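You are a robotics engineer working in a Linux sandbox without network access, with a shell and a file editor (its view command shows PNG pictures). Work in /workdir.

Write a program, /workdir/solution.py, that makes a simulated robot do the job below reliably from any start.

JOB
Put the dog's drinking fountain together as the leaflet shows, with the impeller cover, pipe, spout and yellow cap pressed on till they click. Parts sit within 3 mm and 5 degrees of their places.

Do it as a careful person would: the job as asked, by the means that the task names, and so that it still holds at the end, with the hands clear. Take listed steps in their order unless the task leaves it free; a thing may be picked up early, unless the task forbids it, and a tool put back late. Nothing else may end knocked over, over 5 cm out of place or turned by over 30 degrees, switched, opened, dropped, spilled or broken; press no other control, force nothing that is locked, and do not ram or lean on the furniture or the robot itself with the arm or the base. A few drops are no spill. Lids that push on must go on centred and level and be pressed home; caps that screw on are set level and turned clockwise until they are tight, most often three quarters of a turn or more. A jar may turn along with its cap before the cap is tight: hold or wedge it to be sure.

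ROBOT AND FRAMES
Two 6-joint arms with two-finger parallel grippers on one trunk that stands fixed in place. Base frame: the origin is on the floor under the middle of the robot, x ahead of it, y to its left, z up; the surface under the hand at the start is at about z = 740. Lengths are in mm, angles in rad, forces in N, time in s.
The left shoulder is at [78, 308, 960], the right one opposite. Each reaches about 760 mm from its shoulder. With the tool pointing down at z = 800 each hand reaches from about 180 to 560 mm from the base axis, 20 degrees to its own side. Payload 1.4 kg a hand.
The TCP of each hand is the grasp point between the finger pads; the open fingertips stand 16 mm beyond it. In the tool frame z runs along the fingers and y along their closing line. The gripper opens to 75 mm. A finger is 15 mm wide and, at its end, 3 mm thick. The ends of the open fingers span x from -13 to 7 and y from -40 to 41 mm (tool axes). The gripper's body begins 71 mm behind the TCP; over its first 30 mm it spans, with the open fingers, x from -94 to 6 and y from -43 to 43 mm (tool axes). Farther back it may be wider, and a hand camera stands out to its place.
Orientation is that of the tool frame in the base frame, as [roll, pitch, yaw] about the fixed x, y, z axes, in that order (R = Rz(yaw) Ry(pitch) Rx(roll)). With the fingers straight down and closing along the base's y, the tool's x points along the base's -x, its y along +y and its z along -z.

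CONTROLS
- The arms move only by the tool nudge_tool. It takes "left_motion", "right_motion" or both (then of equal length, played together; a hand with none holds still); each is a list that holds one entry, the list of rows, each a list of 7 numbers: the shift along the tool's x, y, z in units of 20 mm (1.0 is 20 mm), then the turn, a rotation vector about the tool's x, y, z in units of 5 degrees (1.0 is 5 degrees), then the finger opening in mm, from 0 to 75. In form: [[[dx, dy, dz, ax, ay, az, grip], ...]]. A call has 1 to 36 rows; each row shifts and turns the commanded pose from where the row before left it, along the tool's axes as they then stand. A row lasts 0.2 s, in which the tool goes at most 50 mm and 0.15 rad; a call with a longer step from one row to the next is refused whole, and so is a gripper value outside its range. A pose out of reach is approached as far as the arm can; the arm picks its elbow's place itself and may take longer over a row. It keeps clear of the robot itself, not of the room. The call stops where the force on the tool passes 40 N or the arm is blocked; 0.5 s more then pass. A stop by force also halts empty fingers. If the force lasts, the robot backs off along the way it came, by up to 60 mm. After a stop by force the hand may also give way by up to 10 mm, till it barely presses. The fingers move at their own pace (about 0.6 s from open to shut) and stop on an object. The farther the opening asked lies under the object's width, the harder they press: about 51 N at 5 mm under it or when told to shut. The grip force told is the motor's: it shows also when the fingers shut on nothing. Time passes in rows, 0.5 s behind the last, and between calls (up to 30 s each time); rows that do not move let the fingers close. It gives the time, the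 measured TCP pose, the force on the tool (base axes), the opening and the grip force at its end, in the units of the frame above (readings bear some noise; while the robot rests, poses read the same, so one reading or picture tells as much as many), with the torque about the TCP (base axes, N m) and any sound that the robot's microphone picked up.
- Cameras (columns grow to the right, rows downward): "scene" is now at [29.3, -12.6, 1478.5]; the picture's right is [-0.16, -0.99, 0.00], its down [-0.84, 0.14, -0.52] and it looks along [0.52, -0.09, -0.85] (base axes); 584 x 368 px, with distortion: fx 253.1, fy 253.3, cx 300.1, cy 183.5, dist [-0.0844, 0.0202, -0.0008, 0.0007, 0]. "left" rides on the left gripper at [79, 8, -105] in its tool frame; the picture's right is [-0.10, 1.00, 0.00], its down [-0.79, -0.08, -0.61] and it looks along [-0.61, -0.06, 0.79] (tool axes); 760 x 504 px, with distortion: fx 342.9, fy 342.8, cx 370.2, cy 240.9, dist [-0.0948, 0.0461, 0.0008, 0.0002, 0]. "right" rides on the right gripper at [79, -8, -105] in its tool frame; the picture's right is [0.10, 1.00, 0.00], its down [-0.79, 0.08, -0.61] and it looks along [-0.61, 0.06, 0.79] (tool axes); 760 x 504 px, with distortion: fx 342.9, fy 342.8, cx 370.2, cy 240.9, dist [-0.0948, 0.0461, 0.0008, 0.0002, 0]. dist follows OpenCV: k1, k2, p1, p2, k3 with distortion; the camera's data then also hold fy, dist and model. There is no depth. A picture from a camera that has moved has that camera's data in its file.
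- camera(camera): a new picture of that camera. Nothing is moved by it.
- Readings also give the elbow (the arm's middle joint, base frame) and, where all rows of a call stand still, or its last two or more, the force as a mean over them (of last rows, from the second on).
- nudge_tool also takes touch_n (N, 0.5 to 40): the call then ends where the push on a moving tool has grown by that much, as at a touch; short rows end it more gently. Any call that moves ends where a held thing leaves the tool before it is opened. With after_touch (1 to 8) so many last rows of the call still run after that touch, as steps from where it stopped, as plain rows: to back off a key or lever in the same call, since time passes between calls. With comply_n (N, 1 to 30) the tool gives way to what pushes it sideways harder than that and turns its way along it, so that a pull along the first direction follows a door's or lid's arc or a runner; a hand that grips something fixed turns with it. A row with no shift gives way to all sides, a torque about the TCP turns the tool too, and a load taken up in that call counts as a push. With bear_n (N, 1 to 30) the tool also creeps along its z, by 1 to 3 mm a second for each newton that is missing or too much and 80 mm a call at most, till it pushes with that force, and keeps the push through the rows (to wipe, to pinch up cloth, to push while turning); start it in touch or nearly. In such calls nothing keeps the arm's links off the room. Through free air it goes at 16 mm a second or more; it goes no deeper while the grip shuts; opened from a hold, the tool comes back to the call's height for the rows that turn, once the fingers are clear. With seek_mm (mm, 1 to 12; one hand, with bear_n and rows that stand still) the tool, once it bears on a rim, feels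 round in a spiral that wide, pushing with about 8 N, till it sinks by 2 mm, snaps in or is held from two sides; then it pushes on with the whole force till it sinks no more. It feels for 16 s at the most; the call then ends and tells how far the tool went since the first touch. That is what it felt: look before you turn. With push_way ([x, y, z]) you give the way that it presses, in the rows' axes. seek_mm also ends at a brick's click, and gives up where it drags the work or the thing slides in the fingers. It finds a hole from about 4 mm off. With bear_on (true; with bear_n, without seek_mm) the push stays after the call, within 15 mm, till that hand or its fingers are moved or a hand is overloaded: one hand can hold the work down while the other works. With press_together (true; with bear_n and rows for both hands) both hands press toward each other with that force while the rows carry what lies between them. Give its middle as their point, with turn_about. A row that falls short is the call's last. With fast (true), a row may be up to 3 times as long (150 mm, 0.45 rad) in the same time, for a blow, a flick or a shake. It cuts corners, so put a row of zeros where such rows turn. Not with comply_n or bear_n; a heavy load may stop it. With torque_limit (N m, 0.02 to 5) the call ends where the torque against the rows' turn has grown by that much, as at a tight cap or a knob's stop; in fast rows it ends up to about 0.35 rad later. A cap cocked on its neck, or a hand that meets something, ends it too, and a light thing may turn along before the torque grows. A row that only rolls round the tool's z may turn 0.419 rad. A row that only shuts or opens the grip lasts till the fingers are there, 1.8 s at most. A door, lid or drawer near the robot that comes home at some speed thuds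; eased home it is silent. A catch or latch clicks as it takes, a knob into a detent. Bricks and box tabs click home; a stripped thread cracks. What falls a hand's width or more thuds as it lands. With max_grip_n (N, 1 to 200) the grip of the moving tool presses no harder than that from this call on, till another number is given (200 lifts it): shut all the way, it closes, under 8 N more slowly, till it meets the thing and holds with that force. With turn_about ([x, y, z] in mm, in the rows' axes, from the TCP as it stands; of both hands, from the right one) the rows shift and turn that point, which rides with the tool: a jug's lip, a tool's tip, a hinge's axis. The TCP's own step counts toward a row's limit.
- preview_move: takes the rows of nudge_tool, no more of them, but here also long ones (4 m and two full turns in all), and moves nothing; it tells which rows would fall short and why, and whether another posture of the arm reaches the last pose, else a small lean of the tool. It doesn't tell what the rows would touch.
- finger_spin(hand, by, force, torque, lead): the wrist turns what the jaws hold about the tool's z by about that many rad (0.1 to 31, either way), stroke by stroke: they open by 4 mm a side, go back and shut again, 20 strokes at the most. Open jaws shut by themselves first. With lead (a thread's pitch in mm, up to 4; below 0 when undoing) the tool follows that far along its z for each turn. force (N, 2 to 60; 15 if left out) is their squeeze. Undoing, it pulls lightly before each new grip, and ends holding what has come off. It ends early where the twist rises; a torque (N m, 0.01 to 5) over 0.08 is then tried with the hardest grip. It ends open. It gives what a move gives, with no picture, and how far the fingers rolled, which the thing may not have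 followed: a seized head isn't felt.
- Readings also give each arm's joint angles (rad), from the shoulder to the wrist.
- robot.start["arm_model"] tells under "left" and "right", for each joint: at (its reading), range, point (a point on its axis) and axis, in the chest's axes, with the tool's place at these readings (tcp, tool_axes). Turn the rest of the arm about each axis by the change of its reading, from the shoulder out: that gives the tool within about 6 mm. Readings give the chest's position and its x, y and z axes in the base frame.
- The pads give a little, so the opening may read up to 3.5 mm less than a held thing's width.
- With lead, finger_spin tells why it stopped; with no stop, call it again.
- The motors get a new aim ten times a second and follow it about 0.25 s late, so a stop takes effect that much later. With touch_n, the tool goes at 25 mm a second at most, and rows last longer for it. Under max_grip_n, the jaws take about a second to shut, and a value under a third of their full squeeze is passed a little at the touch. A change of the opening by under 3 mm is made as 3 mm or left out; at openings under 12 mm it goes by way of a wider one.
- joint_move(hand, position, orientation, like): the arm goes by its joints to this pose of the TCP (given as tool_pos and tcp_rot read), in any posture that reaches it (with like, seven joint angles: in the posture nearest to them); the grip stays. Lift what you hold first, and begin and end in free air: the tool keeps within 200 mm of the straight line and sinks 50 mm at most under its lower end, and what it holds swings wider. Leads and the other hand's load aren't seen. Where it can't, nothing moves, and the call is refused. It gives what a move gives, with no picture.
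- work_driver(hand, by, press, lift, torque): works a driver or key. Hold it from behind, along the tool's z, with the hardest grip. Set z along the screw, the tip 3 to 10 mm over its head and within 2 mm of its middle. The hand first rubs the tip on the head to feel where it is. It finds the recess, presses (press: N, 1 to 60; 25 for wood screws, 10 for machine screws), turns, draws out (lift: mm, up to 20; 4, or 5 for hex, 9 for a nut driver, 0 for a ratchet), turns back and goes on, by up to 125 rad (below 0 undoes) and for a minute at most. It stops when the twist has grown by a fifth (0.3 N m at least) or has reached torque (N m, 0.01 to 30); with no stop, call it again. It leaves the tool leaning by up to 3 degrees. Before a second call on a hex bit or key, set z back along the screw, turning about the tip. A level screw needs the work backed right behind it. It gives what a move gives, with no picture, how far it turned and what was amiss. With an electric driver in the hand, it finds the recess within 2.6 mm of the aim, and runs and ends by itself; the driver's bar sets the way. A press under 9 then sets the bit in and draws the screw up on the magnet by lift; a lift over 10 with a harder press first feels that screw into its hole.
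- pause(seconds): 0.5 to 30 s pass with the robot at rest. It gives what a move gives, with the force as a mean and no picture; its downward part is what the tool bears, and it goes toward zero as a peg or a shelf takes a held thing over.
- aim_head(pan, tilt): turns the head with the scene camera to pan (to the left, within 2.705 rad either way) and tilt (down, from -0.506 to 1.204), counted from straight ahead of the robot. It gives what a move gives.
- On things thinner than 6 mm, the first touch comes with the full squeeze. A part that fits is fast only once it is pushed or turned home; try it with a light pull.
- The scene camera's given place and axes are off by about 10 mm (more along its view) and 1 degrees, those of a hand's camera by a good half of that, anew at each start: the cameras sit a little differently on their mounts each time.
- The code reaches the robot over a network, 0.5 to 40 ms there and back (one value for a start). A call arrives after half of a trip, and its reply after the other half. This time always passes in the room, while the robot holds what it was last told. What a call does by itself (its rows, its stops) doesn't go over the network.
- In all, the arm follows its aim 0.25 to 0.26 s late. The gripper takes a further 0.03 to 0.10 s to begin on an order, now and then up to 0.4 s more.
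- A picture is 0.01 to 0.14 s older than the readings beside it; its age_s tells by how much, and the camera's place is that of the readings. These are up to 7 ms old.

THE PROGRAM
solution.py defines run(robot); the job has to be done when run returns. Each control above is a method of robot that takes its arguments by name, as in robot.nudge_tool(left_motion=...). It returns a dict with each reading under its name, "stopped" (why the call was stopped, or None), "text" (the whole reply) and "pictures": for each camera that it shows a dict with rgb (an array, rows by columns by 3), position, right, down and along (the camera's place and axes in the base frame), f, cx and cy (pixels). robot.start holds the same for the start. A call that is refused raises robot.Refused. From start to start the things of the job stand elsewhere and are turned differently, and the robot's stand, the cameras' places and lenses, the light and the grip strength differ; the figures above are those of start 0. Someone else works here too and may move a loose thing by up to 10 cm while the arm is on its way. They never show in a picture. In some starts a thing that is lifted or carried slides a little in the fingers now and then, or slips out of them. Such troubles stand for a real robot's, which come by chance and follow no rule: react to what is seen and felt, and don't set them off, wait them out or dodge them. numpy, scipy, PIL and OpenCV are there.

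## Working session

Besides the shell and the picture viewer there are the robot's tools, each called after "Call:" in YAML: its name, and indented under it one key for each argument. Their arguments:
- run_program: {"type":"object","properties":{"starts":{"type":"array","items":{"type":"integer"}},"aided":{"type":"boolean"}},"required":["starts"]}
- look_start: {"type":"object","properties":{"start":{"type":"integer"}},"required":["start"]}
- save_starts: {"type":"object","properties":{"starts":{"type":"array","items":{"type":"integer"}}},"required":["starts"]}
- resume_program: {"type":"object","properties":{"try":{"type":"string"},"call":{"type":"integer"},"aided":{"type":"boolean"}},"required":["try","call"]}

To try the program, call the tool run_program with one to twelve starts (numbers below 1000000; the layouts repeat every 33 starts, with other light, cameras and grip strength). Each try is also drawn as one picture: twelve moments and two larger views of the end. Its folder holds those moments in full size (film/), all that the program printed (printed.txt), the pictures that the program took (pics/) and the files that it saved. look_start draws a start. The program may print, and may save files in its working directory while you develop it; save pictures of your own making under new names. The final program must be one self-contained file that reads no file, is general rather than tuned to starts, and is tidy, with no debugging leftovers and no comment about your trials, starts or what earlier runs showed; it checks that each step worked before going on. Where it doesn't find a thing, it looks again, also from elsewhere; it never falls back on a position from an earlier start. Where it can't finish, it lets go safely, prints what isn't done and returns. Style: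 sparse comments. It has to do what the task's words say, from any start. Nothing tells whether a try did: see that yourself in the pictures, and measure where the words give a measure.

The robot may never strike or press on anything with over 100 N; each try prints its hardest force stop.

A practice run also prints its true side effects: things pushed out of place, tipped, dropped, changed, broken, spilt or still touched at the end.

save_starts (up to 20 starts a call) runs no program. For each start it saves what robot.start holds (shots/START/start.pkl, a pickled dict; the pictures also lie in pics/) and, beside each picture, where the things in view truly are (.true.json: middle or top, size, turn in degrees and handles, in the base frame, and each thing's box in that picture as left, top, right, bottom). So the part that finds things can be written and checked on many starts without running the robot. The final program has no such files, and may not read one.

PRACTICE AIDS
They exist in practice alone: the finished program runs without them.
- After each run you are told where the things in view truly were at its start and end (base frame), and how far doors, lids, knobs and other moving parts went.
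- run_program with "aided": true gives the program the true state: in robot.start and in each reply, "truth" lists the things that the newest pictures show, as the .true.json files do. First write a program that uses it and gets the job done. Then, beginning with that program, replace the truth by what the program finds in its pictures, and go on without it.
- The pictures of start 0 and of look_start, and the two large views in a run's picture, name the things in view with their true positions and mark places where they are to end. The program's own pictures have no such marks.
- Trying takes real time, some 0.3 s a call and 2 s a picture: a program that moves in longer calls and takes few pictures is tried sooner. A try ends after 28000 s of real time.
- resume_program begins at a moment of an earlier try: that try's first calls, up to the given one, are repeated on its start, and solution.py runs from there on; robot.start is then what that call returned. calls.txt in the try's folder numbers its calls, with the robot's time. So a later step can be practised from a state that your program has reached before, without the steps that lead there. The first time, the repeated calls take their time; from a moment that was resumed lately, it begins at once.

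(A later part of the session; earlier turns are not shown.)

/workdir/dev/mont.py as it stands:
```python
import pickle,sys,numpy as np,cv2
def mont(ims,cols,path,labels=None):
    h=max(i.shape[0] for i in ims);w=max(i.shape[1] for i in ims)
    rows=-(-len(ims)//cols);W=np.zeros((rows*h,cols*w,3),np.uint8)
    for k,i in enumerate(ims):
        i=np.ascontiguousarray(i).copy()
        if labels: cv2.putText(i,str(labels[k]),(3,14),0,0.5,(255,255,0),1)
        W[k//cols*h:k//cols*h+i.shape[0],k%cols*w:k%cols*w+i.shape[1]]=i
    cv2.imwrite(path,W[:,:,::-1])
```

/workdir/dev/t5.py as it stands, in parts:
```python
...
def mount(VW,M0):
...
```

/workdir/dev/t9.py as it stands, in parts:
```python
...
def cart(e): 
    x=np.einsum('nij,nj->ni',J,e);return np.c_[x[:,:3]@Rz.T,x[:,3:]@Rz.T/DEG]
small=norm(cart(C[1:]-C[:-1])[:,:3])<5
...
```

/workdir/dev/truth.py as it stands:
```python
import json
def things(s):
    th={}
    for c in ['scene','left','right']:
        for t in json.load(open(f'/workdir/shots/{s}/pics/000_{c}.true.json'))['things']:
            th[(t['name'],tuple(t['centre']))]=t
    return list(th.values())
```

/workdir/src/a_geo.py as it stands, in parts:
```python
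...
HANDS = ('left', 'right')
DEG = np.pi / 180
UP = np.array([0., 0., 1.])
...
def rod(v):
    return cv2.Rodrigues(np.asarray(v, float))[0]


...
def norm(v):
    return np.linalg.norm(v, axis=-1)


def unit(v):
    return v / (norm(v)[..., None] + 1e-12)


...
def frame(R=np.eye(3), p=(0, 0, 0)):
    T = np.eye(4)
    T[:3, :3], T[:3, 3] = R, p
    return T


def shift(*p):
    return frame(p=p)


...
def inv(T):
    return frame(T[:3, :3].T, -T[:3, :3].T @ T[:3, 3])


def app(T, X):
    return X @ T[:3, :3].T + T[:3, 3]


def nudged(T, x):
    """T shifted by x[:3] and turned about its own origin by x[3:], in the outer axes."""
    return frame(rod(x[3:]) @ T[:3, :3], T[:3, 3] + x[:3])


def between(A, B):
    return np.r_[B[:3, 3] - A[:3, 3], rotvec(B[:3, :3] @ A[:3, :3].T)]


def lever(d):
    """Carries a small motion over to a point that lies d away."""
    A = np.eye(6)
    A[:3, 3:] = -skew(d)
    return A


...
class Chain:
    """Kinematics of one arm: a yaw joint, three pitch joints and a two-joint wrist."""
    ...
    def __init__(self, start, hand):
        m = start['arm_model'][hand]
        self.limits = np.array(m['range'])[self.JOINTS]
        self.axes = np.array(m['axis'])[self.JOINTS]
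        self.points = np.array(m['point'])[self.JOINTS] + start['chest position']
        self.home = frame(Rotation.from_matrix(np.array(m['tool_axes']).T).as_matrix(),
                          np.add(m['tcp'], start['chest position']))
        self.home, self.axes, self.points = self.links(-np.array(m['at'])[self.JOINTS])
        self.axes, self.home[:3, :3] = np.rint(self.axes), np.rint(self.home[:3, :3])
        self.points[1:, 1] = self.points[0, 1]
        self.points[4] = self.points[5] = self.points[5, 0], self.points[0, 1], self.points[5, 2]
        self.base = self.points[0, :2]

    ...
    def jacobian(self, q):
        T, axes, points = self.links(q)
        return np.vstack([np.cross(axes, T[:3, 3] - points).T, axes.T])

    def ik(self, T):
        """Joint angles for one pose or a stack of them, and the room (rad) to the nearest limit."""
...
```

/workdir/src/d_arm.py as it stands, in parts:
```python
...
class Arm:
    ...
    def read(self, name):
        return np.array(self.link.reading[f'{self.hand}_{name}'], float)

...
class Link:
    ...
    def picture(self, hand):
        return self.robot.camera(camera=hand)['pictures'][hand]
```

View /workdir/out/a.png

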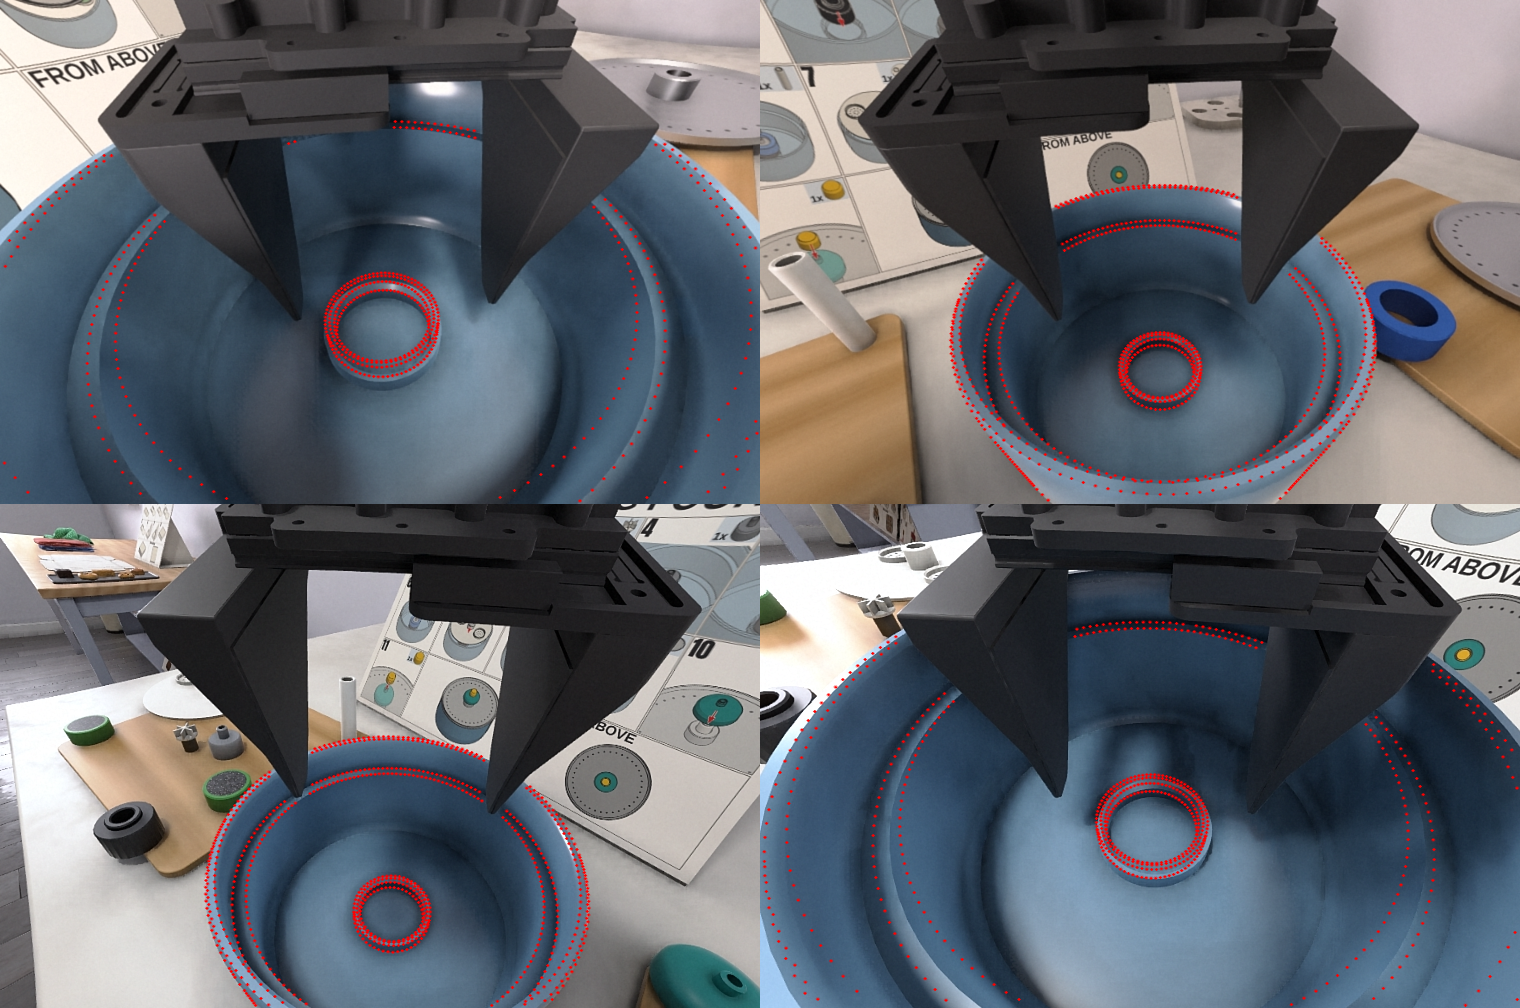

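```bash
cd /workdir
cat > src/b_shapes.py <<'E'


# ---------------------------------------------------------------- shapes

# Mean and spread of log(red / green), log(blue / green) and log(brightness), against the table.
COLOURS = {
    'sky': ((-.42, .25, -.4), (.2, .15, .6)),
    'black': ((0, .05, -1.5), (.12, .15, .5)),
    'white': ((0, 0, 0), (.05, .07, .3)),
    'grey': ((0, .05, -.4), (.05, .07, .3)),
    'steel': ((0, .05, -.15), (.05, .07, .3)),
    'blue': ((-.6, .65, -.9), (.3, .25, .5)),
    'green': ((-.45, -.7, -.9), (.25, .3, .5)),
    'teal': ((-1, 0, -.8), (.4, .15, .5)),
    'yellow': ((.2, -1.3, -.5), (.12, .4, .5)),
    'wood': ((.25, -.45, -.3), (.1, .15, .4)),
    'table': ((0, 0, -.05), (.05, .06, .25)),
}
WAYS = 8
CHANNEL = {name: WAYS + i for i, name in enumerate(COLOURS)}
PLAIN, ROUND, SHARP = 0, 1, 2


class Lathe:
    """A solid of revolution. Rows (r, z, kind of edge[, colour from here on]) run out, up and back in."""

    def __init__(self, rows, x=0.):
        self.at = np.array([x, 0., 0.])
        self.a = np.array([row[:2] for row in rows], float)
        self.edge = np.array([row[2] for row in rows])
        self.paint, colour = [], None
        for row in rows:
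            colour = row[3] if len(row) > 3 else colour
            self.paint.append(CHANNEL.get(colour))
        self.d = np.roll(self.a, -1, 0) - self.a
        self.length = norm(self.d)
        self.normal = self.d[:, ::-1] * [1, -1] / self.length[:, None]
        self.convex = (np.roll(self.normal, 1, 0) * self.d).sum(1) < 0

    def features(self, eye, step):
        """Rows of point, tangent and channel (-1 on an edge, else its colour) that face the eye."""
        eye = eye - self.at
        rho, toward = np.hypot(*eye[:2]) + 1e-9, np.arctan2(eye[1], eye[0])
        limit = self.normal[:, 0] * self.a[:, 0] - self.normal[:, 1] * (eye[2] - self.a[:, 1])
        out = []

        def circle(r, gap):
            n = int(np.clip(2 * np.pi * r / gap, 6, 120))
            return (np.arange(n) + .5) * 2 * np.pi / n

        def facing(i, angle, by=0.):
            return self.normal[i, 0] * rho * np.cos(angle) > limit[i] + by

        def add(rz, angle, along, channel):
            c, s = np.cos(angle + toward), np.sin(angle + toward)
            t = (-s, c, 0) if along is None else (along[0] * c, along[0] * s, along[1])
            out.append(np.stack(np.broadcast_arrays(rz[..., 0] * c, rz[..., 0] * s, rz[..., 1], *t, channel), -1))

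        for i, rz in enumerate(self.a):
            if self.edge[i]:
                angle = circle(rz[0], step)
                below, above = facing(i - 1, angle), facing(i, angle)
                add(rz, angle[(below != above) & self.convex[i] | below & above & (self.edge[i] == SHARP)], None, -1)
            n = int(self.length[i] / step + .5)
            if n and self.edge[i] and self.edge[(i + 1) % len(self.a)] and abs(limit[i]) < self.normal[i, 0] * rho:
                side = np.arccos(limit[i] / (self.normal[i, 0] * rho))
                for angle in (side, -side):
                    add(rz + (np.arange(n)[:, None] + .5) / n * self.d[i], angle, unit(self.d[i]), -1)
            if self.paint[i] and self.length[i] > .6 * step:
                gap = max(step, self.a[:, 0].max() / 4)
                n = int(self.length[i] / gap) + 1
                for f in (np.arange(n) + .5) / n:
                    angle = circle(rz[0] + f * self.d[i, 0], gap)
                    add(rz + f * self.d[i], angle[facing(i, angle, .25 * norm(eye))], None, self.paint[i])
        out = np.vstack(out)
        out[:, :3] += self.at
        return out

    def hides(self, eye, X, slack):
        """Whether the solid stands between the eye and each point."""
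        e, D = eye - self.at, X - eye
        A, B, C = (D[:, :2] ** 2).sum(1)[:, None], (D[:, :2] @ e[:2])[:, None], e[:2] @ e[:2]
        nr, nz = self.normal.T
        k, dz = nr * self.a[:, 0] + nz * (self.a[:, 1] - e[2]), D[:, 2:]
        a, b = nr ** 2 * A - (nz * dz) ** 2, nr ** 2 * B + k * nz * dz
        flat = abs(nr) < 1e-6
        disc = np.where(flat, 0, b * b - a * (nr ** 2 * C - k ** 2))
        hidden = np.zeros(len(X), bool)
        with np.errstate(all='ignore'):
            for t in ((-b + np.sqrt(disc)) / a, (-b - np.sqrt(disc)) / a):
                r, z = np.sqrt(A * t * t + 2 * B * t + C) - self.a[:, 0], e[2] + t * dz - self.a[:, 1]
                along = nr * z - nz * r
                hidden |= ((t > 0) & (t < 1 - slack / norm(D)[:, None]) & (along >= 0) & (along <= self.length)
                           & (abs(nr * r + nz * z) < 1e-3) & (flat | (disc > 1e-7 * b * b))).any(1)
        return hidden

    def distance(self, X):
        """From points to the solid; below zero inside it."""
        X = X - self.at
        p = np.c_[np.hypot(X[:, 0], X[:, 1]), X[:, 2]][:, None] - self.a
        f = np.clip((p * self.d).sum(2) / self.length ** 2, 0, 1)
        gap = norm(p - f[..., None] * self.d)[:, self.a[:, 0] * 2 + self.d[:, 0] > 0].min(1)
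        crosses = ((p[..., 1] < 0) != (p[..., 1] < self.d[:, 1])) & ((p * self.normal).sum(2) * self.d[:, 1] < 0)
        return np.where(crosses.sum(1) % 2, -gap, gap)


class Shape:
    """A part: its solids, and the radius and band of heights where it is gripped."""

    def __init__(self, name, lathes, grip=None):
        self.name, self.lathes = name, lathes
        self.radius, self.height = lathes[0].a.max(0)
        self.middle = UP * self.height / 2
        self.reach = np.hypot(self.radius, self.height / 2)
        self.grip = grip

    def features(self, eye, step):
        F = np.vstack([lathe.features(eye, step) for lathe in self.lathes])
        return F[~self.hides(eye, F[:, :3], .4)]

    def hides(self, eye, X, slack):
        return np.any([lathe.hides(eye, X, slack) for lathe in self.lathes], 0)

    def distance(self, X):
        return np.min([lathe.distance(X) for lathe in self.lathes], 0)

    def lowest(self, R):
        r, z = self.lathes[0].a.T
        return (z * R[2, 2] - r * np.hypot(R[2, 0], R[2, 1])).min()

    def resting(self, xy, floor, R=np.eye(3)):
        """Pose with the middle over xy and the lowest point on the floor."""
        return frame(R, [*(xy - (R @ self.middle)[:2]), floor - self.lowest(R)])


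SEAT_OFFSET = 52.
SEAT = [(21.5, 3.8, PLAIN), (24.4, 3.8, ROUND), (24.4, 9.6, SHARP), (22.7, 9.6, ROUND), (21.5, 7.8, SHARP)]
BASIN = Shape('basin', [Lathe([
    (0, 0, PLAIN), (86, 0, PLAIN), (87.6, 3, ROUND), (90.1, 6, ROUND, 'sky'), (94, 30, ROUND), (95.8, 79, ROUND),
    (95.8, 90, ROUND), (94.5, 92, SHARP), (91.4, 92, SHARP), (89.9, 66, SHARP), (82.9, 66, SHARP), (80, 12, PLAIN),
    (76, 8, PLAIN), (25.5, 8, ROUND), (25.5, 17, SHARP), (23.5, 17, ROUND), (21.7, 14.8, SHARP), (21.7, 8, PLAIN),
    (0, 8, PLAIN)])])
MOTOR = Shape('motor', [Lathe([
    (0, 0, PLAIN, 'black'), (19.8, 0, ROUND), (20.5, .5, SHARP), (20.5, 23.7, SHARP), (12.5, 23.7, ROUND),
    (12.5, 26, ROUND), (11.5, 28, SHARP), (8.9, 28, SHARP), (7.9, 26.5, PLAIN), (7.9, 10, PLAIN), (0, 10, PLAIN)])],
    (20.8, 12, 23))
IMPELLER = Shape('impeller', [Lathe([
    (0, 0, PLAIN, 'black'), (6.5, 0, ROUND), (7.2, .6, SHARP), (7.2, 18.1, ROUND, 'white'), (11.1, 18.1, SHARP),
    (11.1, 20, ROUND), (8, 20, PLAIN), (8, 28, PLAIN), (0, 29, PLAIN)])], (11, 16, 28))
COVER = Shape('impeller cover', [Lathe([
    (13, 0, SHARP, 'grey'), (16.2, 0, ROUND), (16.9, .5, SHARP), (16.9, 17.4, ROUND), (15.6, 19, SHARP),
    (5.3, 19, SHARP), (5.3, 29.8, ROUND), (4.4, 31, ROUND, None), (3.2, 31, SHARP), (3.2, 17, PLAIN),
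    (13, 17, PLAIN)])], (16.9, 5, 17))
RING = Shape('foam ring', [Lathe([
    (17.7, 1, SHARP, 'blue'), (19, 0, PLAIN), (27.1, 0, ROUND), (27.9, .9, SHARP), (27.9, 22.9, SHARP),
    (27, 24, ROUND), (17.7, 24, SHARP, None)])], (27.9, 6, 23))
PIPE = Shape('pipe', [Lathe([
    (6, 0, SHARP, 'white'), (8.2, 0, ROUND), (8.8, .3, SHARP), (8.8, 75, ROUND), (7.6, 77, ROUND, None),
    (6.3, 77, SHARP)])], (8.8, 40, 70))
PLATE = Shape('filter plate', [Lathe([
    (9.6, 2.3, SHARP, 'white'), (12, 0, PLAIN), (88, 0, PLAIN), (89, 3.2, ROUND), (89, 3.8, SHARP), (15, 3.8, SHARP),
    (15, 22.8, ROUND), (14, 24, SHARP, None), (9.6, 24, SHARP)]), Lathe(SEAT, SEAT_OFFSET), Lathe(SEAT, -SEAT_OFFSET)],
    (15, 9, 23))
FILTER = Shape('carbon filter', [Lathe([
    (0, 0, PLAIN, 'green'), (20, 0, ROUND), (20.9, 1, SHARP), (20.9, 16.7, SHARP), (19.5, 18, ROUND),
    (17.4, 18, SHARP, 'black'), (0, 18, PLAIN)])], (20.9, 7.5, 17))
DISH = Shape('dish', [Lathe([
    (9.8, 6.9, SHARP, 'steel'), (12, 0, PLAIN), (90, 0, PLAIN), (97.1, 5.9, ROUND), (97.1, 11.9, SHARP),
    (93, 11.9, PLAIN), (90, 8.2, PLAIN), (17.9, 8.2, SHARP), (17.9, 24.6, SHARP), (17.1, 26, ROUND, None),
    (9.8, 26, SHARP)])], (17.9, 11.5, 25))
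SPOUT = Shape('spout', [Lathe([
    (0, 0, PLAIN, 'teal'), (24.6, 0, ROUND), (25.8, .7, SHARP), (25.8, 10.3, ROUND), (23.7, 14.8, ROUND),
    (21.8, 16, ROUND), (14.6, 19.5, ROUND), (4.8, 19.9, SHARP), (4.8, 26.5, ROUND), (3.9, 28, ROUND, None),
    (2.9, 28, SHARP), (2.9, 19, PLAIN), (0, 19, PLAIN)])], (25.8, 1.5, 11))
CAP = Shape('yellow cap', [Lathe([
    (0, 10, PLAIN), (5, 10, PLAIN), (5, 0, SHARP, 'yellow'), (9.9, 0, ROUND), (10.9, .7, SHARP), (10.9, 11.8, ROUND),
    (9, 16, SHARP), (0, 16, PLAIN)])], (10.9, 2.5, 13))

TIP = 16.5
FINGER = [(TIP, -6, 2.5), (0, -23, 5.2), (-13, -38, 7.6), (-37, -62, 17.5), (-50, -88, 23), (-63, -88, 26)]
HAND = [(-94, 8, 48, -58, -101), (-80, -8, 36, -101, -240), (8, 66, 15, -100, -128), (64, 95, 22, -89, -122)]


def hand_blocks(width):
    """The fingers, body, wrist and camera as convex blocks of eight corners, in the tool frame."""
    blocks = [[(x, side * (width / 2 + y), z) for z, far, thick in pair for x in (7, far) for y in (0, thick)]
              for side in (1, -1) for pair in zip(FINGER, FINGER[1:])]
    blocks += [[(x, y, z) for z in (z0, z1) for x in (x0, x1) for y in (-half, half)] for x0, x1, half, z0, z1 in HAND]
    return np.array(blocks, float).reshape(-1, 2, 2, 2, 3)


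def hand_points(width):
    points = []
    for block in hand_blocks(width):
        f = [np.linspace(0, 1, int(norm(np.diff(block, axis=i)).max() / 13) + 2) for i in range(3)]
        grid = np.einsum('ai,bj,ck,ijkx->abcx', *(np.c_[1 - t, t] for t in f), block)
        grid[1:-1, 1:-1, 1:-1] = np.nan
        points.append(grid[~np.isnan(grid[..., 0])])
    return np.vstack(points)


class Fingers:
    """The edges of the open fingers, by which a hand's camera is placed on its mount."""
    LINES = [[(7, 2.3, 14), (7, 5.2, 0), (7, 7.6, -13), (7, 12.6, -24.6), (7, 18.6, -40), (7, 23.8, -52)],
             [(-2, 0, 14.6), (-15.5, .1, 2.2), (-25.3, .65, -8.6), (-35.1, 1.3, -19), (-45, 1.9, -30)],
             [(7, .3, TIP), (7, 1.8, TIP)]]
    middle, reach = np.zeros(3), 60.

    def __init__(self, width):
        lines = [np.add(line, [0, width / 2, 0]) * [1, side, 1] for line in self.LINES for side in (1, -1)]
        self.rows = np.array([[*(a + f * (b - a)), *unit(b - a), -1] for line in lines for a, b in zip(line, line[1:])
                              for f in np.linspace(.1, .9, 5)])

    def features(self, eye, step):
        return self.rows
E
cat > src/c_vision.py <<'E'


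# ---------------------------------------------------------------- vision

class View:
    """One picture, with maps of its edges by direction and of its colours."""

    def __init__(self, picture, white=None):
        self.rgb = picture['rgb']
        self.focal = np.array([picture['f'], picture['fy']])
        self.centre = np.array([picture['cx'], picture['cy']])
        self.dist = [float(k) for k in picture['dist']]
        self.T = frame(Rotation.from_matrix(np.c_[picture['right'], picture['down'], picture['along']]).as_matrix(),
                       picture['position'])
        self.size = np.array(self.rgb.shape[1::-1])
        self.open = np.ones(self.rgb.shape[:2], np.uint8)
        self.image = cv2.GaussianBlur(self.rgb.astype(np.float32), (0, 0), .7)
        self.maps = np.zeros((WAYS + len(COLOURS), *self.open.shape), np.uint8)
        self.map_edges()
        if white is not None:
            self.map_colours(white)

    def map_edges(self):
        smooth = cv2.GaussianBlur(self.image, (0, 0), .7)
        gx, gy = cv2.Sobel(smooth, -1, 1, 0, scale=1 / 8), cv2.Sobel(smooth, -1, 0, 1, scale=1 / 8)
        xx, xy, yy = (cv2.transform(a * b, np.ones((1, 3))) for a, b in ((gx, gx), (gx, gy), (gy, gy)))
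        self.faint = 1.5 + 2 * np.sqrt(np.percentile((xx + yy)[::4, ::4], 30))
        for k in range(WAYS):
            c, s = np.float32([np.cos(k * np.pi / WAYS), np.sin(k * np.pi / WAYS)])
            across = c * c * xx + 2 * c * s * xy + s * s * yy
            strength = np.maximum(across - 2 * (xx + yy - across), 0) / (xx + yy + np.float32(self.faint ** 2))
            self.maps[k] = 255 * cv2.GaussianBlur(strength, (0, 0), 1.)

    def tones(self, white):
        logs = np.log(cv2.GaussianBlur(self.image, (0, 0), 1.) / np.float32(white) + np.float32(.04))
        return cv2.transform(logs, np.array([[1, -1, 0], [0, -1, 1], [1 / 3, 1 / 3, 1 / 3]]))

    def map_colours(self, white):
        tones = self.tones(white)
        for name, (mean, spread) in COLOURS.items():
            off = cv2.transform(tones, np.c_[np.eye(3), -np.array(mean)] / np.array(spread)[:, None])
            self.maps[CHANNEL[name]] = 255 / (1 + cv2.transform(off * off, np.ones((1, 3)) / 5) ** 3)

    def project(self, X):
        Y = (X - self.T[:3, 3].astype(X.dtype)) @ self.T[:3, :3].astype(X.dtype)
        z = np.maximum(Y[..., 2], 1)
        x, y = Y[..., 0] / z, Y[..., 1] / z
        k1, k2, p1, p2, _ = self.dist
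        r = np.minimum(x * x + y * y, 3)
        g = 1 + r * (k1 + k2 * r) + 2 * (p1 * y + p2 * x)
        return np.stack([x * g + p2 * r, y * g + p1 * r], -1) * self.focal.astype(X.dtype) + self.centre.astype(X.dtype)

    def cover(self, blocks, margin):
        """Marks what these convex blocks hide."""
        for block in blocks.reshape(-1, 8, 3):
            a, b = np.triu_indices(8, 1)
            X = np.linspace(block[a], block[b], 7).reshape(-1, 3)
            X = X[app(inv(self.T), X)[:, 2] > 12]
            if len(X):
                hull = cv2.convexHull(np.rint(self.project(X)).astype(np.int32))
                cv2.fillConvexPoly(self.open, hull, 0)
                cv2.polylines(self.open, [hull], True, 0, 2 * margin)

    def index(self, u):
        """Flat index of each pixel, and whether it lies in the picture."""
        x, y = (np.clip(u[..., i] + .5, 1, self.size[i] - 2).astype(np.int32) for i in (0, 1))
        return y * int(self.size[0]) + x, (x > 1) & (y > 1) & (x < self.size[0] - 2) & (y < self.size[1] - 2)

    def shows(self, X):
        i, inside = self.index(self.project(X))
        return inside & (self.open.ravel()[i] > 0)

    def peaks(self, u, n, reach):
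        """Offsets along the normals n at which edges cross them, and how clear each is (0 to 1)."""
        offsets = np.arange(-reach - 1, reach + 1.1, .5)
        line = u[:, None] + offsets[:, None] * n[:, None]
        left, middle, right = (cv2.remap(self.image, (line + a * n[:, None, ::-1] * [1, -1]).astype(np.float32), None,
                                         cv2.INTER_CUBIC, borderMode=cv2.BORDER_REPLICATE) for a in (-1.2, 0, 1.2))
        profile = (left + middle + right) / 3
        g = norm(profile[:, 2:] - profile[:, :-2])
        before, g, after = g[:, :-2], g[:, 1:-1], g[:, 2:]
        where = offsets[2:-2] + .25 * np.clip((before - after) / np.minimum(before - 2 * g + after, -1e-6), -1, 1)
        clear = g * g / (g * g + self.faint ** 2 + 2 * norm(left - right)[:, 2:-2] ** 2 / 2.4 ** 2)
        return where, clear * ((g > before) & (g >= after)) * (.4 + .6 * g / (g.max(1, keepdims=True) + 1e-6))


class Outline:
    """What a view would show of a shape in a pose: edge points with their normals, and coloured points."""

    def __init__(self, view, shape, T, others=(), in_front=None, pixels=4.):
        self.view, self.T = view, T
        eye = view.T[:3, 3]
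        self.range = norm(app(T, shape.middle) - eye)
        F = shape.features(app(inv(T), eye), pixels * self.range / view.focal[0])
        X = app(T, F[:, :3])
        seen = view.shows(X)
        if in_front:
            seen |= in_front(X) & view.index(view.project(X))[1]
        for other in others:
            back = inv(other.T)
            ray, to = unit(X - eye), app(other.T, other.shape.middle) - eye
            near = seen & (norm(np.cross(ray, to)) < other.shape.reach)
            if near.any():
                seen[near] = ~other.shape.hides(app(back, eye), app(back, X[near]), 1.5)
        self.edge = F[seen, 6] < 0
        self.count = self.edge.sum()
        self.share = self.count / max((F[:, 6] < 0).sum(), 1)
        self.X = X[seen]
        self.u = view.project(self.X)
        self.slope = np.stack([view.project(self.X + .01 * e) - self.u for e in np.eye(3)], -1) / .01
        self.normal = unit(np.einsum('nij,nj->ni', self.slope, F[seen, 3:6] @ T[:3, :3].T))[:, ::-1] * [1, -1]
        way = np.rint(np.arctan2(self.normal[:, 1], self.normal[:, 0]) * WAYS / np.pi) % WAYS
        self.channel = np.where(self.edge, way, F[seen, 6]).astype(np.int32)
        self.motion = np.concatenate([self.slope, np.cross((self.X - T[:3, 3])[:, None], self.slope)], 2)
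        self.weight = np.where(self.edge, 1 / max(self.count, 1), 1 / max(len(self.X) - self.count, 1))

    def match(self, u, keep=slice(None), masked=True):
        """How well the picture bears out the edges and the colours at these pixels (each 0 to 1)."""
        i, ok = self.view.index(u)
        if masked:
            ok &= self.view.open.ravel()[i] > 0
        value = self.view.maps.ravel()[i + self.channel[keep] * self.view.open.size] * ok
        edge = self.edge[keep]
        return [value[..., k].sum(-1) / (255. * max(k.sum(), 1)) for k in (edge, ~edge)]

    def explore(self, prior, masked):
        """The small motion within the prior that matches best, by annealed sampling."""
        rng = np.random.default_rng(0)
        keep = rng.permutation(len(self.X))[:160]
        motion = self.motion[keep].reshape(-1, 6)
        spread, stiff = motion.T @ motion / len(motion), np.linalg.inv(prior)
        wide = np.sqrt(np.trace(spread @ prior))
        best, scatter = np.zeros((1, 6)), 1.7 * prior
        for n, pixels in ((int(np.clip(40 * wide ** 2, 300, 6000)), 2.), (900, 1.), (600, .5), (300, .5)):
            x = np.repeat(best, n // len(best), 0)
            x = np.vstack([best, x + rng.standard_normal(x.shape) @ np.linalg.cholesky(scatter).T])
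            edges, colours = self.match(self.u[keep] + (x @ motion.T).reshape(len(x), -1, 2), keep, masked)
            score = edges + .4 * colours - .004 * ((x @ stiff) * x).sum(1)
            best = x[np.argsort(-score)[:n // 100 + 5]]
            scatter = np.linalg.inv(2 * stiff + spread / pixels ** 2)
        return best[0]


class Fit:
    """The pose of a shape that best explains one view, near a guess with a covariance."""

    def __init__(self, view, shape, guess, prior, others=(), in_front=None):
        self.T, self.support, self.colour, self.score, self.count, self.share = guess, 0., 0., 0., 0, 0.
        stiff = np.linalg.inv(prior)
        for blur in (None, 1.5, .8):
            line = Outline(view, shape, self.T, others, in_front)
            self.count, self.share = line.count, line.share
            if line.count < 10:
                return
            if blur is None:
                self.T = nudged(guess, line.explore(prior, in_front is None))
                continue
            n = line.normal[line.edge]
            where, clear = view.peaks(line.u[line.edge], n, 4)
            slope = np.einsum('ni,nij->nj', n, line.motion[line.edge])
            x, gone = np.zeros(6), between(guess, self.T)
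            for sigma in np.linspace(blur, .6 * blur + .2, 4):
                weight = clear * np.exp(-.5 * ((where - (slope @ x)[:, None]) / sigma) ** 2)
                total = weight.sum(1)
                trust = total / (total + .2) * 4 / (1 + line.count / 50)
                self.information = slope.T @ (slope * trust[:, None])
                pull = slope.T @ (trust * (weight * where).sum(1) / (total + 1e-9))
                x = np.linalg.solve(self.information + stiff, pull - stiff @ gone)
            self.T = nudged(self.T, x)
        self.moved = between(guess, self.T)
        self.surprise = self.moved @ stiff @ self.moved
        self.support = weight.max(1).mean()
        self.colour = line.match(line.u, masked=False)[1] if line.count < len(line.X) else .7
        self.score = self.support * (.4 + .6 * self.colour)
        self.range, self.ray = line.range, unit(app(self.T, shape.middle) - view.T[:3, 3])
        self.pull = stiff @ self.moved
E
cat > dev/lib.py <<'E'
import sys,pickle,json,glob,time,os
sys.path.insert(0,'/workdir/dev')
import numpy as np,cv2
np.set_printoptions(suppress=True,precision=2,linewidth=200)
for f in sorted(glob.glob('/workdir/src/[a-z]_*.py')): exec(compile(open(f).read(),f,'exec'))
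from mont import mont
from truth import things
NAMES={'fountain basin':BASIN,'pump motor':MOTOR,'pump impeller':IMPELLER,'impeller cover':COVER,'foam ring':RING,'riser pipe':PIPE,'filter plate':PLATE,'carbon filter':FILTER,'drinking dish':DISH,'dome spout':SPOUT,'spout cap':CAP}
def tool(r,h): return frame(Rotation.from_euler('xyz',r[h+'_tcp_rot']).as_matrix(),r[h+'_tool_pos'])
def loadpic(path):
    j=json.load(open(path+'.json'));j['rgb']=cv2.imread(path+'.png')[:,:,::-1].copy();return j
class B0:
    def __init__(s,shape,T,tilt=0):s.shape=shape;s.T=T;s.tilt=tilt
def truebodies(s):
    return [B0(NAMES[t['name']],frame(rod([0,0,t['yaw']*DEG]),np.array(t['centre'])-NAMES[t['name']].middle),t['tilt']) for t in things(s%33) if t['name'] in NAMES]
def draw(v,items,f=1,box=None,mask=False):
    im=v.rgb.copy()
    if mask: im[v.open==0]=im[v.open==0]//2+np.array([60,0,60],np.uint8)
    x0,y0,x1,y1=box or(0,0,im.shape[1],im.shape[0])
    M=np.array([[f,0,(0.5-x0)*f-0.5],[0,f,(0.5-y0)*f-0.5]])
    im=cv2.warpAffine(im,M,(int((x1-x0)*f),int((y1-y0)*f)),flags=cv2.INTER_CUBIC)
    for o in items:
        for p,e in zip(o.u@M[:,:2].T+M[:,2],o.edge):
            if e:cv2.circle(im,(int(p[0]*16),int(p[1]*16)),12,(255,0,0),-1,cv2.LINE_AA,4)
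    return np.ascontiguousarray(im[::-1,::-1])
E
cat > dev/t12.py <<'E'
from lib import *
import t5,vis
for h in HANDS:
    A=[];B=[]
    for s in range(33):
        st=pickle.load(open(f'shots/{s}/start.pkl','rb'));t=time.time();v=View(st['pictures'][h]);T=tool(st,h);M0=inv(T)@v.T;v.T=M0;t1=time.time()-t
        L=lever(-M0[:3,3]);f=Fit(v,Fingers(st[h+'_width']),np.eye(4),L@np.diag([5.]*3+[.01]*3)**2@L.T);M=inv(f.T)@M0
        A.append(np.r_[between(M0,M)*[1,1,1,57.3,57.3,57.3],f.support,v.faint,t1,time.time()-t-t1])
        if s%3==0:
            M1,_=t5.mount([(vis.View(st['pictures'][h]),st[h+'_width'])],M0);B.append(between(M1,M)*[1,1,1,57.3,57.3,57.3])
    A=np.array(A);B=np.array(B);print(h,A.mean(0),A.std(0),A.min(0),A.max(0),B.mean(0),abs(B).max(0),sep='\n')
v.T=M;v.cover(hand_blocks(75)[:-2],2);im=draw(v,[Outline(v,Fingers(75),np.eye(4),in_front=lambda X:X[:,0]<99)],mask=True)
l=pickle.load(open('runs/010_start41/log.pkl','rb'));st=l['start'];h='left';v=View(st['pictures'][h]);M0=inv(tool(st,h))@v.T;v.T=M0
L=lever(-M0[:3,3]);f=Fit(v,Fingers(st[h+'_width']),np.eye(4),L@np.diag([5.]*3+[.01]*3)**2@L.T);M=inv(f.T)@M0
v=View(l['log'][6]['pic']);v.T=M;v.cover(hand_blocks(0)[:-2],2)
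mont([im,draw(v,[],mask=True)],2,'out/a.png');print(len(hand_points(50)))
E
python dev/t12.py
```

```text
left
[-0.78  0.66 -0.12 -0.01  0.29 -0.2   0.77  3.3   0.02  0.01]
[5.37 3.37 5.21 0.38 0.33 0.26 0.03 0.43 0.   0.  ]
[-12.45  -4.93  -9.08  -1.04  -0.41  -0.88   0.68   2.75   0.01   0.01]
[9.13 7.53 9.67 0.7  0.94 0.21 0.82 4.25 0.03 0.02]
[ 0.13 -0.08  0.07 -0.01 -0.1  -0.03]
[0.54 1.49 0.3  0.31 0.35 0.56]
right
[ 0.36  0.16 -0.62  0.06  0.35  0.24  0.78  3.53  0.02  0.01]
[4.1  3.38 4.8  0.37 0.36 0.3  0.02 0.49 0.   0.  ]
[ -7.57  -7.71 -11.74  -0.74  -0.55  -0.35   0.7    2.7    0.01   0.01]
[9.56 6.03 7.87 0.92 0.93 1.03 0.83 4.44 0.02 0.01]
[ 0.14  0.22  0.03  0.03 -0.08  0.09]
[0.45 1.32 0.18 0.22 0.27 0.47]
1376
```

View /workdir/out/a.png

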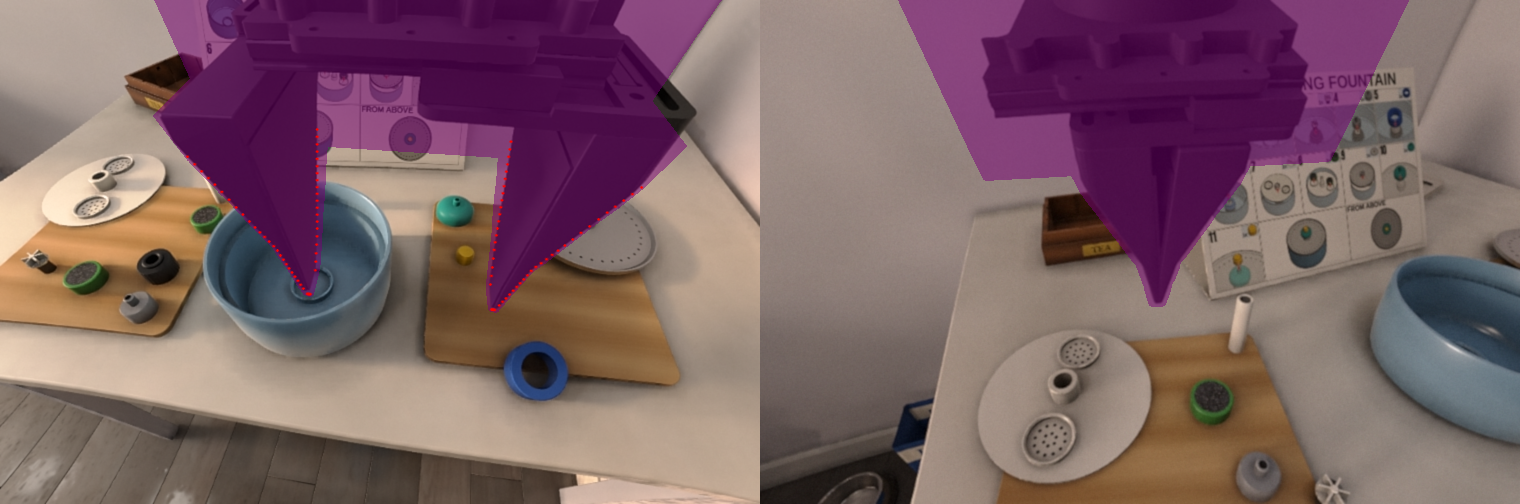

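```bash
cd /workdir; sed -i 's/(-50, -88, 23), (-63, -88, 26)\]/(-50, -88, 23), (-68, -88, 28)]/; s/HAND = \[(-94, 8, 48, -58, -101)/HAND = [(-94, 8, 46, -65, -101)/' src/b_shapes.py
cat >> dev/lib.py <<'E'
def calib(pic,T,w):
    v=View(pic);M0=inv(T)@v.T;v.T=M0;L=lever(-M0[:3,3]);f=Fit(v,Fingers(w),np.eye(4),L@np.diag([5.]*3+[.01]*3)**2@L.T);return M0,inv(f.T)@M0
def surveyset(d):
    """list of (hand, picture, tool pose, width, mount) from a run's pics folder"""
    out=[];s=int(d.split('start')[-1]);st=pickle.load(open(f'/workdir/shots/{s%33}/start.pkl','rb'));M={}
    for h in HANDS:
        M0=inv(tool(st,h))@View(st['pictures'][h]).T;p=loadpic(f'{d}/pics/000_{h}');T=View(p).T@inv(M0);M[h]=M0,calib(p,T,75)[1]
    for f in sorted(glob.glob(d+'/pics/*.png')):
        h=f[:-4].split('_')[-1]
        if h in HANDS:
            p=loadpic(f[:-4]);out.append((h,p,frame(Rotation.from_matrix(np.c_[p['right'],p['down'],p['along']]).as_matrix(),p['position'])@inv(M[h][0]),75 if '/000_' in f else 0,M[h][1]))
    return s,st,out
E
cat > dev/t13.py <<'E'
from lib import *
class Scene:
    middle=np.zeros(3)
    def __init__(s,B,T):s.B=B;s.T=T
    def features(s,eye,step):
        out=[]
        for b in s.B:
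            A=inv(s.T)@b.T;e=app(inv(A),eye);F=b.shape.features(e,step*1.3);F=F[F[:,6]<0];F[:,:3]=app(A,F[:,:3]);F[:,3:6]=F[:,3:6]@A[:3,:3].T;out.append(F)
        return np.vstack(out)
res=[];col={}
for d in sorted(glob.glob('runs/01[01]_start*')):
    s,st,views=surveyset(d);B=[b for b in truebodies(s) if b.tilt==0];o=[]
    for h,p,T,w,M in views:
        v=View(p);v.T=M;v.cover(hand_blocks(w)[:-2],2);v.T=T@M
        C=frame(p=T[:3,3]);S=Scene(B,shift(450,-80,750));L=lever(S.T[:3,3]-T[:3,3])
        best=None
        for sc in (1,1,.3):
            f=Fit(v,S,S.T,L@np.diag(np.array([5.]*3+[.04]*3)*sc)**2@L.T,B);v.T=S.T@inv(f.T)@v.T
        Tt=v.T@inv(M);o.append('%.2f'%f.support)
        if f.support>.38:
            res.append((d,h,Chain(st,h).ik(T)[0],between(T,Tt),f.information,T,v.T,f.support))
            sm=cv2.GaussianBlur(v.image,(0,0),1.)
            X=np.array([[x,y,740.] for x in range(-150,150,15) for y in range(-170,171,15)])+[*B[0].T[:2,3],0];X=X[(norm(X[:,:2]-B[0].T[:2,3])>125)&(abs(X[:,1]-B[0].T[1,3])<120)&(X[:,0]<B[0].T[0,3])&(X[:,0]>B[0].T[0,3]-150)]
            X=X[v.shows(X)&~B[0].shape.hides(app(inv(B[0].T),v.T[:3,3]),app(inv(B[0].T),X),1)]
            rec={}
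            if len(X)>5:rec['table']=sm.reshape(-1,3)[v.index(v.project(X))[0]]
            for b in B:
                l=Outline(v,b.shape,b.T,B)
                if l.range<520:
                    for name,c in CHANNEL.items():
                        k=l.channel==c
                        if k.sum()>2:rec[name+':'+b.shape.name]=sm.reshape(-1,3)[v.index(l.u[k])[0]]
            col[d,h,len(o)]=rec
    print(d[5:],*o)
pickle.dump((res,col),open('out/t13.pkl','wb'))
for r in res[:20]:print(r[0][5:],r[1],r[5][:3,3].round(),r[3]*[1,1,1,57.3,57.3,57.3])
for k in list(col)[:20]:
    if 'table' in col[k]:print(k,np.median(col[k]['table'],0))
E
time python dev/t13.py
```

```text
010_start33 0.61 0.66 0.68 0.66 0.68 0.67 0.61 0.61 0.60 0.59
010_start37 0.62 0.71 0.70 0.69 0.75 0.74 0.67 0.68 0.68 0.63
010_start41 0.63 0.60 0.60 0.59 0.58 0.62 0.65 0.62 0.64 0.60
010_start42 0.67 0.70 0.68 0.69 0.72 0.73 0.65 0.64 0.68 0.64
011_start35 0.72 0.61 0.65 0.61 0.64 0.58 0.69
011_start37 0.62 0.71 0.70 0.70 0.67 0.73 0.67
011_start40 0.73 0.67 0.67 0.66 0.72 0.64 0.70
011_start41 0.63 0.60 0.63 0.58 0.61 0.61 0.63
011_start42 0.67 0.70 0.70 0.68 0.76 0.74 0.65
011_start44 0.66 0.68 0.73 0.69 0.73 0.64 0.64
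011_start47 0.63 0.69 0.71 0.71 0.75 0.69 0.73
011_start48 0.73 0.63 0.61 0.64 0.63 0.59 0.69
011_start49 0.68 0.65 0.65 0.65 0.72 0.71 0.71
011_start52 0.73 0.65 0.69 0.65 0.72 0.72 0.70
011_start54 0.65 0.61 0.62 0.61 0.61 0.62 0.67
011_start65 0.61 0.72 0.71 0.70 0.73 0.71 0.67
010_start33 left [288. 429. 988.] [-1.43  6.01  2.46  1.89 -4.45 -1.27]
010_start33 right [ 316. -237. 1007.] [ 0.41 -0.02 -0.68 -1.07 -0.02 -0.7 ]
010_start33 right [ 234. -205.  981.] [ 0.18 -1.47 -1.02 -0.92  0.05 -0.97]
010_start33 right [ 356. -136.  979.] [-0.59 -1.29 -0.62 -1.12 -0.01 -0.95]
010_start33 right [ 421. -376.  979.] [-0.17  2.09 -0.71 -0.31  0.62 -0.68]
010_start33 right [ 294. -368.  979.] [-0.41  1.76 -1.13 -0.29  0.58 -0.78]
010_start33 left [241. 165. 981.] [ -3.31 -14.04   4.5   -2.39  -4.27  -1.19]
010_start33 left [369.  32. 976.] [ -4.31 -15.05   2.37  -2.28  -4.06  -1.  ]
010_start33 left [424. 226. 980.] [ 0.07 -5.46  5.4  -0.4  -4.72 -1.13]
010_start33 left [295. 268. 984.] [ 0.03 -6.25  6.23 -0.18 -5.2  -1.39]
010_start37 left [ 225.  499. 1014.] [-0.56 -1.9  -1.62  0.15  1.3   0.21]
010_start37 right [ 287. -422.  983.] [-0.83  1.4  -0.53 -0.64 -0.   -1.93]
010_start37 right [ 235. -201.  981.] [-1.42 -2.47 -2.23 -0.8  -0.39 -2.09]
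010_start37 right [ 357. -135.  981.] [-3.07 -2.21 -2.61 -0.97 -0.37 -1.99]
010_start37 right [ 421. -378.  982.] [ 1.21  1.15  2.62 -0.57  0.93 -2.39]
010_start37 right [ 297. -368.  981.] [-1.16  1.96 -1.27 -0.37 -0.09 -2.  ]
010_start37 left [240. 164. 980.] [ 5.07  4.48 -1.6   2.37 -1.25  0.69]
010_start37 left [363.  33. 978.] [ 3.84  2.77 -1.68  2.58 -1.35  0.82]
010_start37 left [423. 225. 980.] [ 2.38  1.63 -0.52  2.19  0.11  0.65]
010_start37 left [289. 267. 978.] [ 1.78  3.54 -1.17  1.97 -0.11  0.76]
('runs/010_start33', 'right', 2) [163.14 170.44 174.81]
('runs/010_start33', 'right', 3) [188.61 197.07 201.65]
('runs/010_start33', 'right', 4) [175.27 183.23 187.64]
('runs/010_start33', 'right', 6) [181.29 189.35 193.54]
('runs/010_start33', 'left', 7) [181.38 179.13 178.29]
('runs/010_start33', 'left', 8) [187.49 184.31 184.31]
('runs/010_start33', 'left', 9) [202.82 200.17 200.22]
('runs/010_start33', 'left', 10) [191.99 190.08 191.35]
('runs/010_start37', 'left', 1) [191.34 179.73 164.95]
('runs/010_start37', 'right', 2) [182.81 167.32 152.56]
('runs/010_start37', 'right', 3) [197.41 179.5  162.97]
('runs/010_start37', 'right', 4) [192.24 174.97 158.78]
('runs/010_start37', 'right', 6) [173.17 158.99 145.95]
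('runs/010_start37', 'left', 7) [212.29 195.53 176.66]
('runs/010_start37', 'left', 8) [214.88 198.18 178.78]
('runs/010_start37', 'left', 9) [215.44 199.04 179.05]
('runs/010_start37', 'left', 10) [214.83 198.57 179.07]
real	0m31.874s
user	1m0.503s
sys	0m1.003s
```

```bash
cd /workdir; cat > dev/t14.py <<'E'
from lib import *
res,col=pickle.load(open('out/t13.pkl','rb'))
st=pickle.load(open('shots/0/start.pkl','rb'));K={h:Chain(st,h) for h in HANDS}
G={}
for r in res:G.setdefault((r[0].split('start')[1],r[1]),[]).append(r)
W=np.array([1,1,1,150,150,150.]);U=np.array([1,1,1,57.3,57.3,57.3]);R=[];X=[]
for k,rs in G.items():
    if len(rs)<4:continue
    A=np.vstack([K[k[1]].jacobian(r[2])*W[:,None] for r in rs]);b=np.concatenate([r[3]*W for r in rs])
    x=np.linalg.solve(A.T@A+np.eye(6)/.03**2,A.T@b);e=((b-A@x).reshape(-1,6)/W*U);R.append(e);X.append(x/DEG)
    print(k,len(rs),x/DEG,'res',np.sqrt((e**2).mean(0)))
print(np.sqrt((np.vstack(R)**2).mean(0)),np.mean(X,0),np.std(X,0))
print('raw',np.std([r[3]*U for r in res],0),np.abs([r[3]*U for r in res]).max(0))
Wh={}
for (d,h,i),rec in col.items():
    if 'table' in rec:Wh.setdefault((d,h),[]).append(np.median(rec['table'],0))
S={}
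for (d,h,i),rec in col.items():
    if (d,h) not in Wh:continue
    w=np.median(Wh[d,h],0)
    for n,c in rec.items():
        l=np.log(c/w+.04);S.setdefault(n,[]).append(np.c_[l[:,0]-l[:,1],l[:,2]-l[:,1],l.mean(1)])
for n,v in sorted(S.items()):
    a=np.vstack(v);print('%-24s'%n,*np.percentile(a,[5,20,50,80,95],axis=0).T)
E
python dev/t14.py
```

```text
('33', 'left') 5 [ 1.51 -2.82  2.22 -3.38  0.53  0.22] res [4.35 6.04 4.46 0.22 0.92 0.13]
('33', 'right') 5 [ 0.46  0.21 -0.04  0.21  0.98  1.09] res [0.54 1.16 0.4  0.24 0.1  0.11]
('37', 'left') 7 [ 0.44  0.45 -0.11  0.08  2.04  0.56] res [1.85 2.77 1.06 0.77 0.41 0.11]
('37', 'right') 10 [ 0.42 -0.14  0.48 -0.22  1.15  2.29] res [1.78 1.29 1.45 0.38 0.48 0.13]
('41', 'left') 7 [ 0.45 -1.43  1.71 -1.9  -0.13  0.2 ] res [0.73 0.65 1.91 0.19 0.36 0.12]
('41', 'right') 10 [-0.45 -1.92  1.62 -2.22 -1.69 -0.07] res [2.96 3.92 2.87 0.21 0.67 0.16]
('42', 'left') 7 [ 0.01  0.19 -0.02 -0.12  0.37  1.54] res [0.46 0.73 0.99 0.25 0.18 0.17]
('42', 'right') 10 [ 0.27  0.96 -0.51  1.15  1.07  1.54] res [1.97 3.23 1.27 0.41 0.18 0.14]
('35', 'right') 5 [ 0.93 -0.8   0.75 -1.09  1.92  0.81] res [0.97 0.75 1.36 0.3  0.54 0.13]
('40', 'right') 5 [-0.68  2.22 -2.06  2.54 -1.09 -1.19] res [4.75 6.9  2.79 0.74 0.49 0.31]
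('44', 'right') 5 [-0.66 -0.14  0.58 -0.49 -1.14  1.81] res [1.43 1.57 0.33 0.31 0.22 0.15]
('47', 'right') 5 [-0.4  -2.48  2.46 -3.03 -1.21  5.1 ] res [4.59 5.75 3.63 0.38 0.84 0.16]
('48', 'right') 5 [-0.91 -2.24  2.42 -2.83 -2.86 -0.67] res [2.68 2.55 2.84 0.13 0.85 0.08]
('49', 'right') 5 [ 0.63 -1.18  1.36 -1.73  0.39 -3.99] res [1.13 0.77 1.11 0.26 0.47 0.13]
('52', 'right') 5 [ 0.    0.72 -0.36  0.75  1.13  1.15] res [2.81 3.4  1.22 0.45 0.29 0.1 ]
('54', 'right') 5 [-0.97  1.03 -0.9   1.29 -1.29  2.99] res [3.01 3.25 1.18 0.54 0.24 0.17]
('65', 'right') 5 [ 0.12 -0.08  0.18 -0.62 -0.06 -2.08] res [0.77 0.92 0.4  0.27 0.21 0.17]
[2.47 3.21 2.03 0.4  0.49 0.15] [ 0.07 -0.44  0.58 -0.68  0.01  0.67] [0.66 1.36 1.22 1.61 1.32 1.98]
raw [2.1  4.75 1.86 1.65 2.08 2.19] [ 6.52 17.09  6.23  3.85  5.2   5.7 ]
black:carbon filter      [-0.17 -0.1  -0.01  0.01  0.03] [-0.18 -0.1   0.01  0.04  0.05] [-1.16 -1.03 -0.92 -0.77 -0.6 ]
black:impeller           [0.01 0.06 0.17 0.24 0.28] [-0.45 -0.37 -0.23 -0.05  0.  ] [-1.8  -1.51 -1.22 -0.93 -0.71]
black:motor              [-0.03 -0.01  0.02  0.11  0.21] [-0.27 -0.11  0.    0.05  0.07] [-2.52 -1.82 -1.37 -1.11 -0.77]
blue:foam ring           [-0.55 -0.52 -0.49 -0.38 -0.19] [0.44 0.56 0.61 0.65 0.68] [-1.41 -1.11 -0.82 -0.6  -0.51]
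green:carbon filter      [-0.54 -0.48 -0.36 -0.16 -0.02] [-0.76 -0.71 -0.64 -0.55 -0.43] [-1.79 -1.57 -1.26 -0.94 -0.62]
grey:impeller cover      [-0.04 -0.02  0.01  0.07  0.15] [-0.16 -0.04  0.03  0.06  0.07] [-1.28 -1.   -0.59 -0.37 -0.24]
sky:basin                [-0.37 -0.34 -0.29 -0.2  -0.13] [0.1  0.14 0.2  0.24 0.27] [-1.11 -0.84 -0.59 -0.34 -0.13]
steel:dish               [-0.01 -0.    0.01  0.03  0.08] [-0.08  0.01  0.03  0.04  0.05] [-0.71 -0.46 -0.31 -0.18 -0.08]
table                    [-0.01 -0.01 -0.    0.01  0.01] [-0.01 -0.01 -0.    0.    0.01] [-0.2  -0.05  0.03  0.09  0.13]
teal:spout               [-1.05 -0.95 -0.82 -0.52 -0.24] [-0.18 -0.05 -0.01  0.01  0.02] [-1.44 -1.17 -0.84 -0.65 -0.45]
white:filter plate       [-0.05 -0.01  0.01  0.01  0.02] [-0.02 -0.01 -0.    0.01  0.03] [-0.17  0.06  0.19  0.26  0.31]
white:impeller           [-0.01  0.    0.02  0.04  0.07] [-0.09 -0.05 -0.02 -0.01  0.  ] [-0.76 -0.53 -0.25 -0.02  0.13]
white:pipe               [-0.04 -0.    0.02  0.05  0.11] [-0.14 -0.06 -0.03 -0.01  0.02] [-0.71 -0.43 -0.18  0.06  0.26]
yellow:yellow cap        [0.16 0.19 0.2  0.23 0.27] [-1.54 -1.35 -1.22 -0.98 -0.7 ] [-1.13 -0.88 -0.6  -0.46 -0.36]
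```

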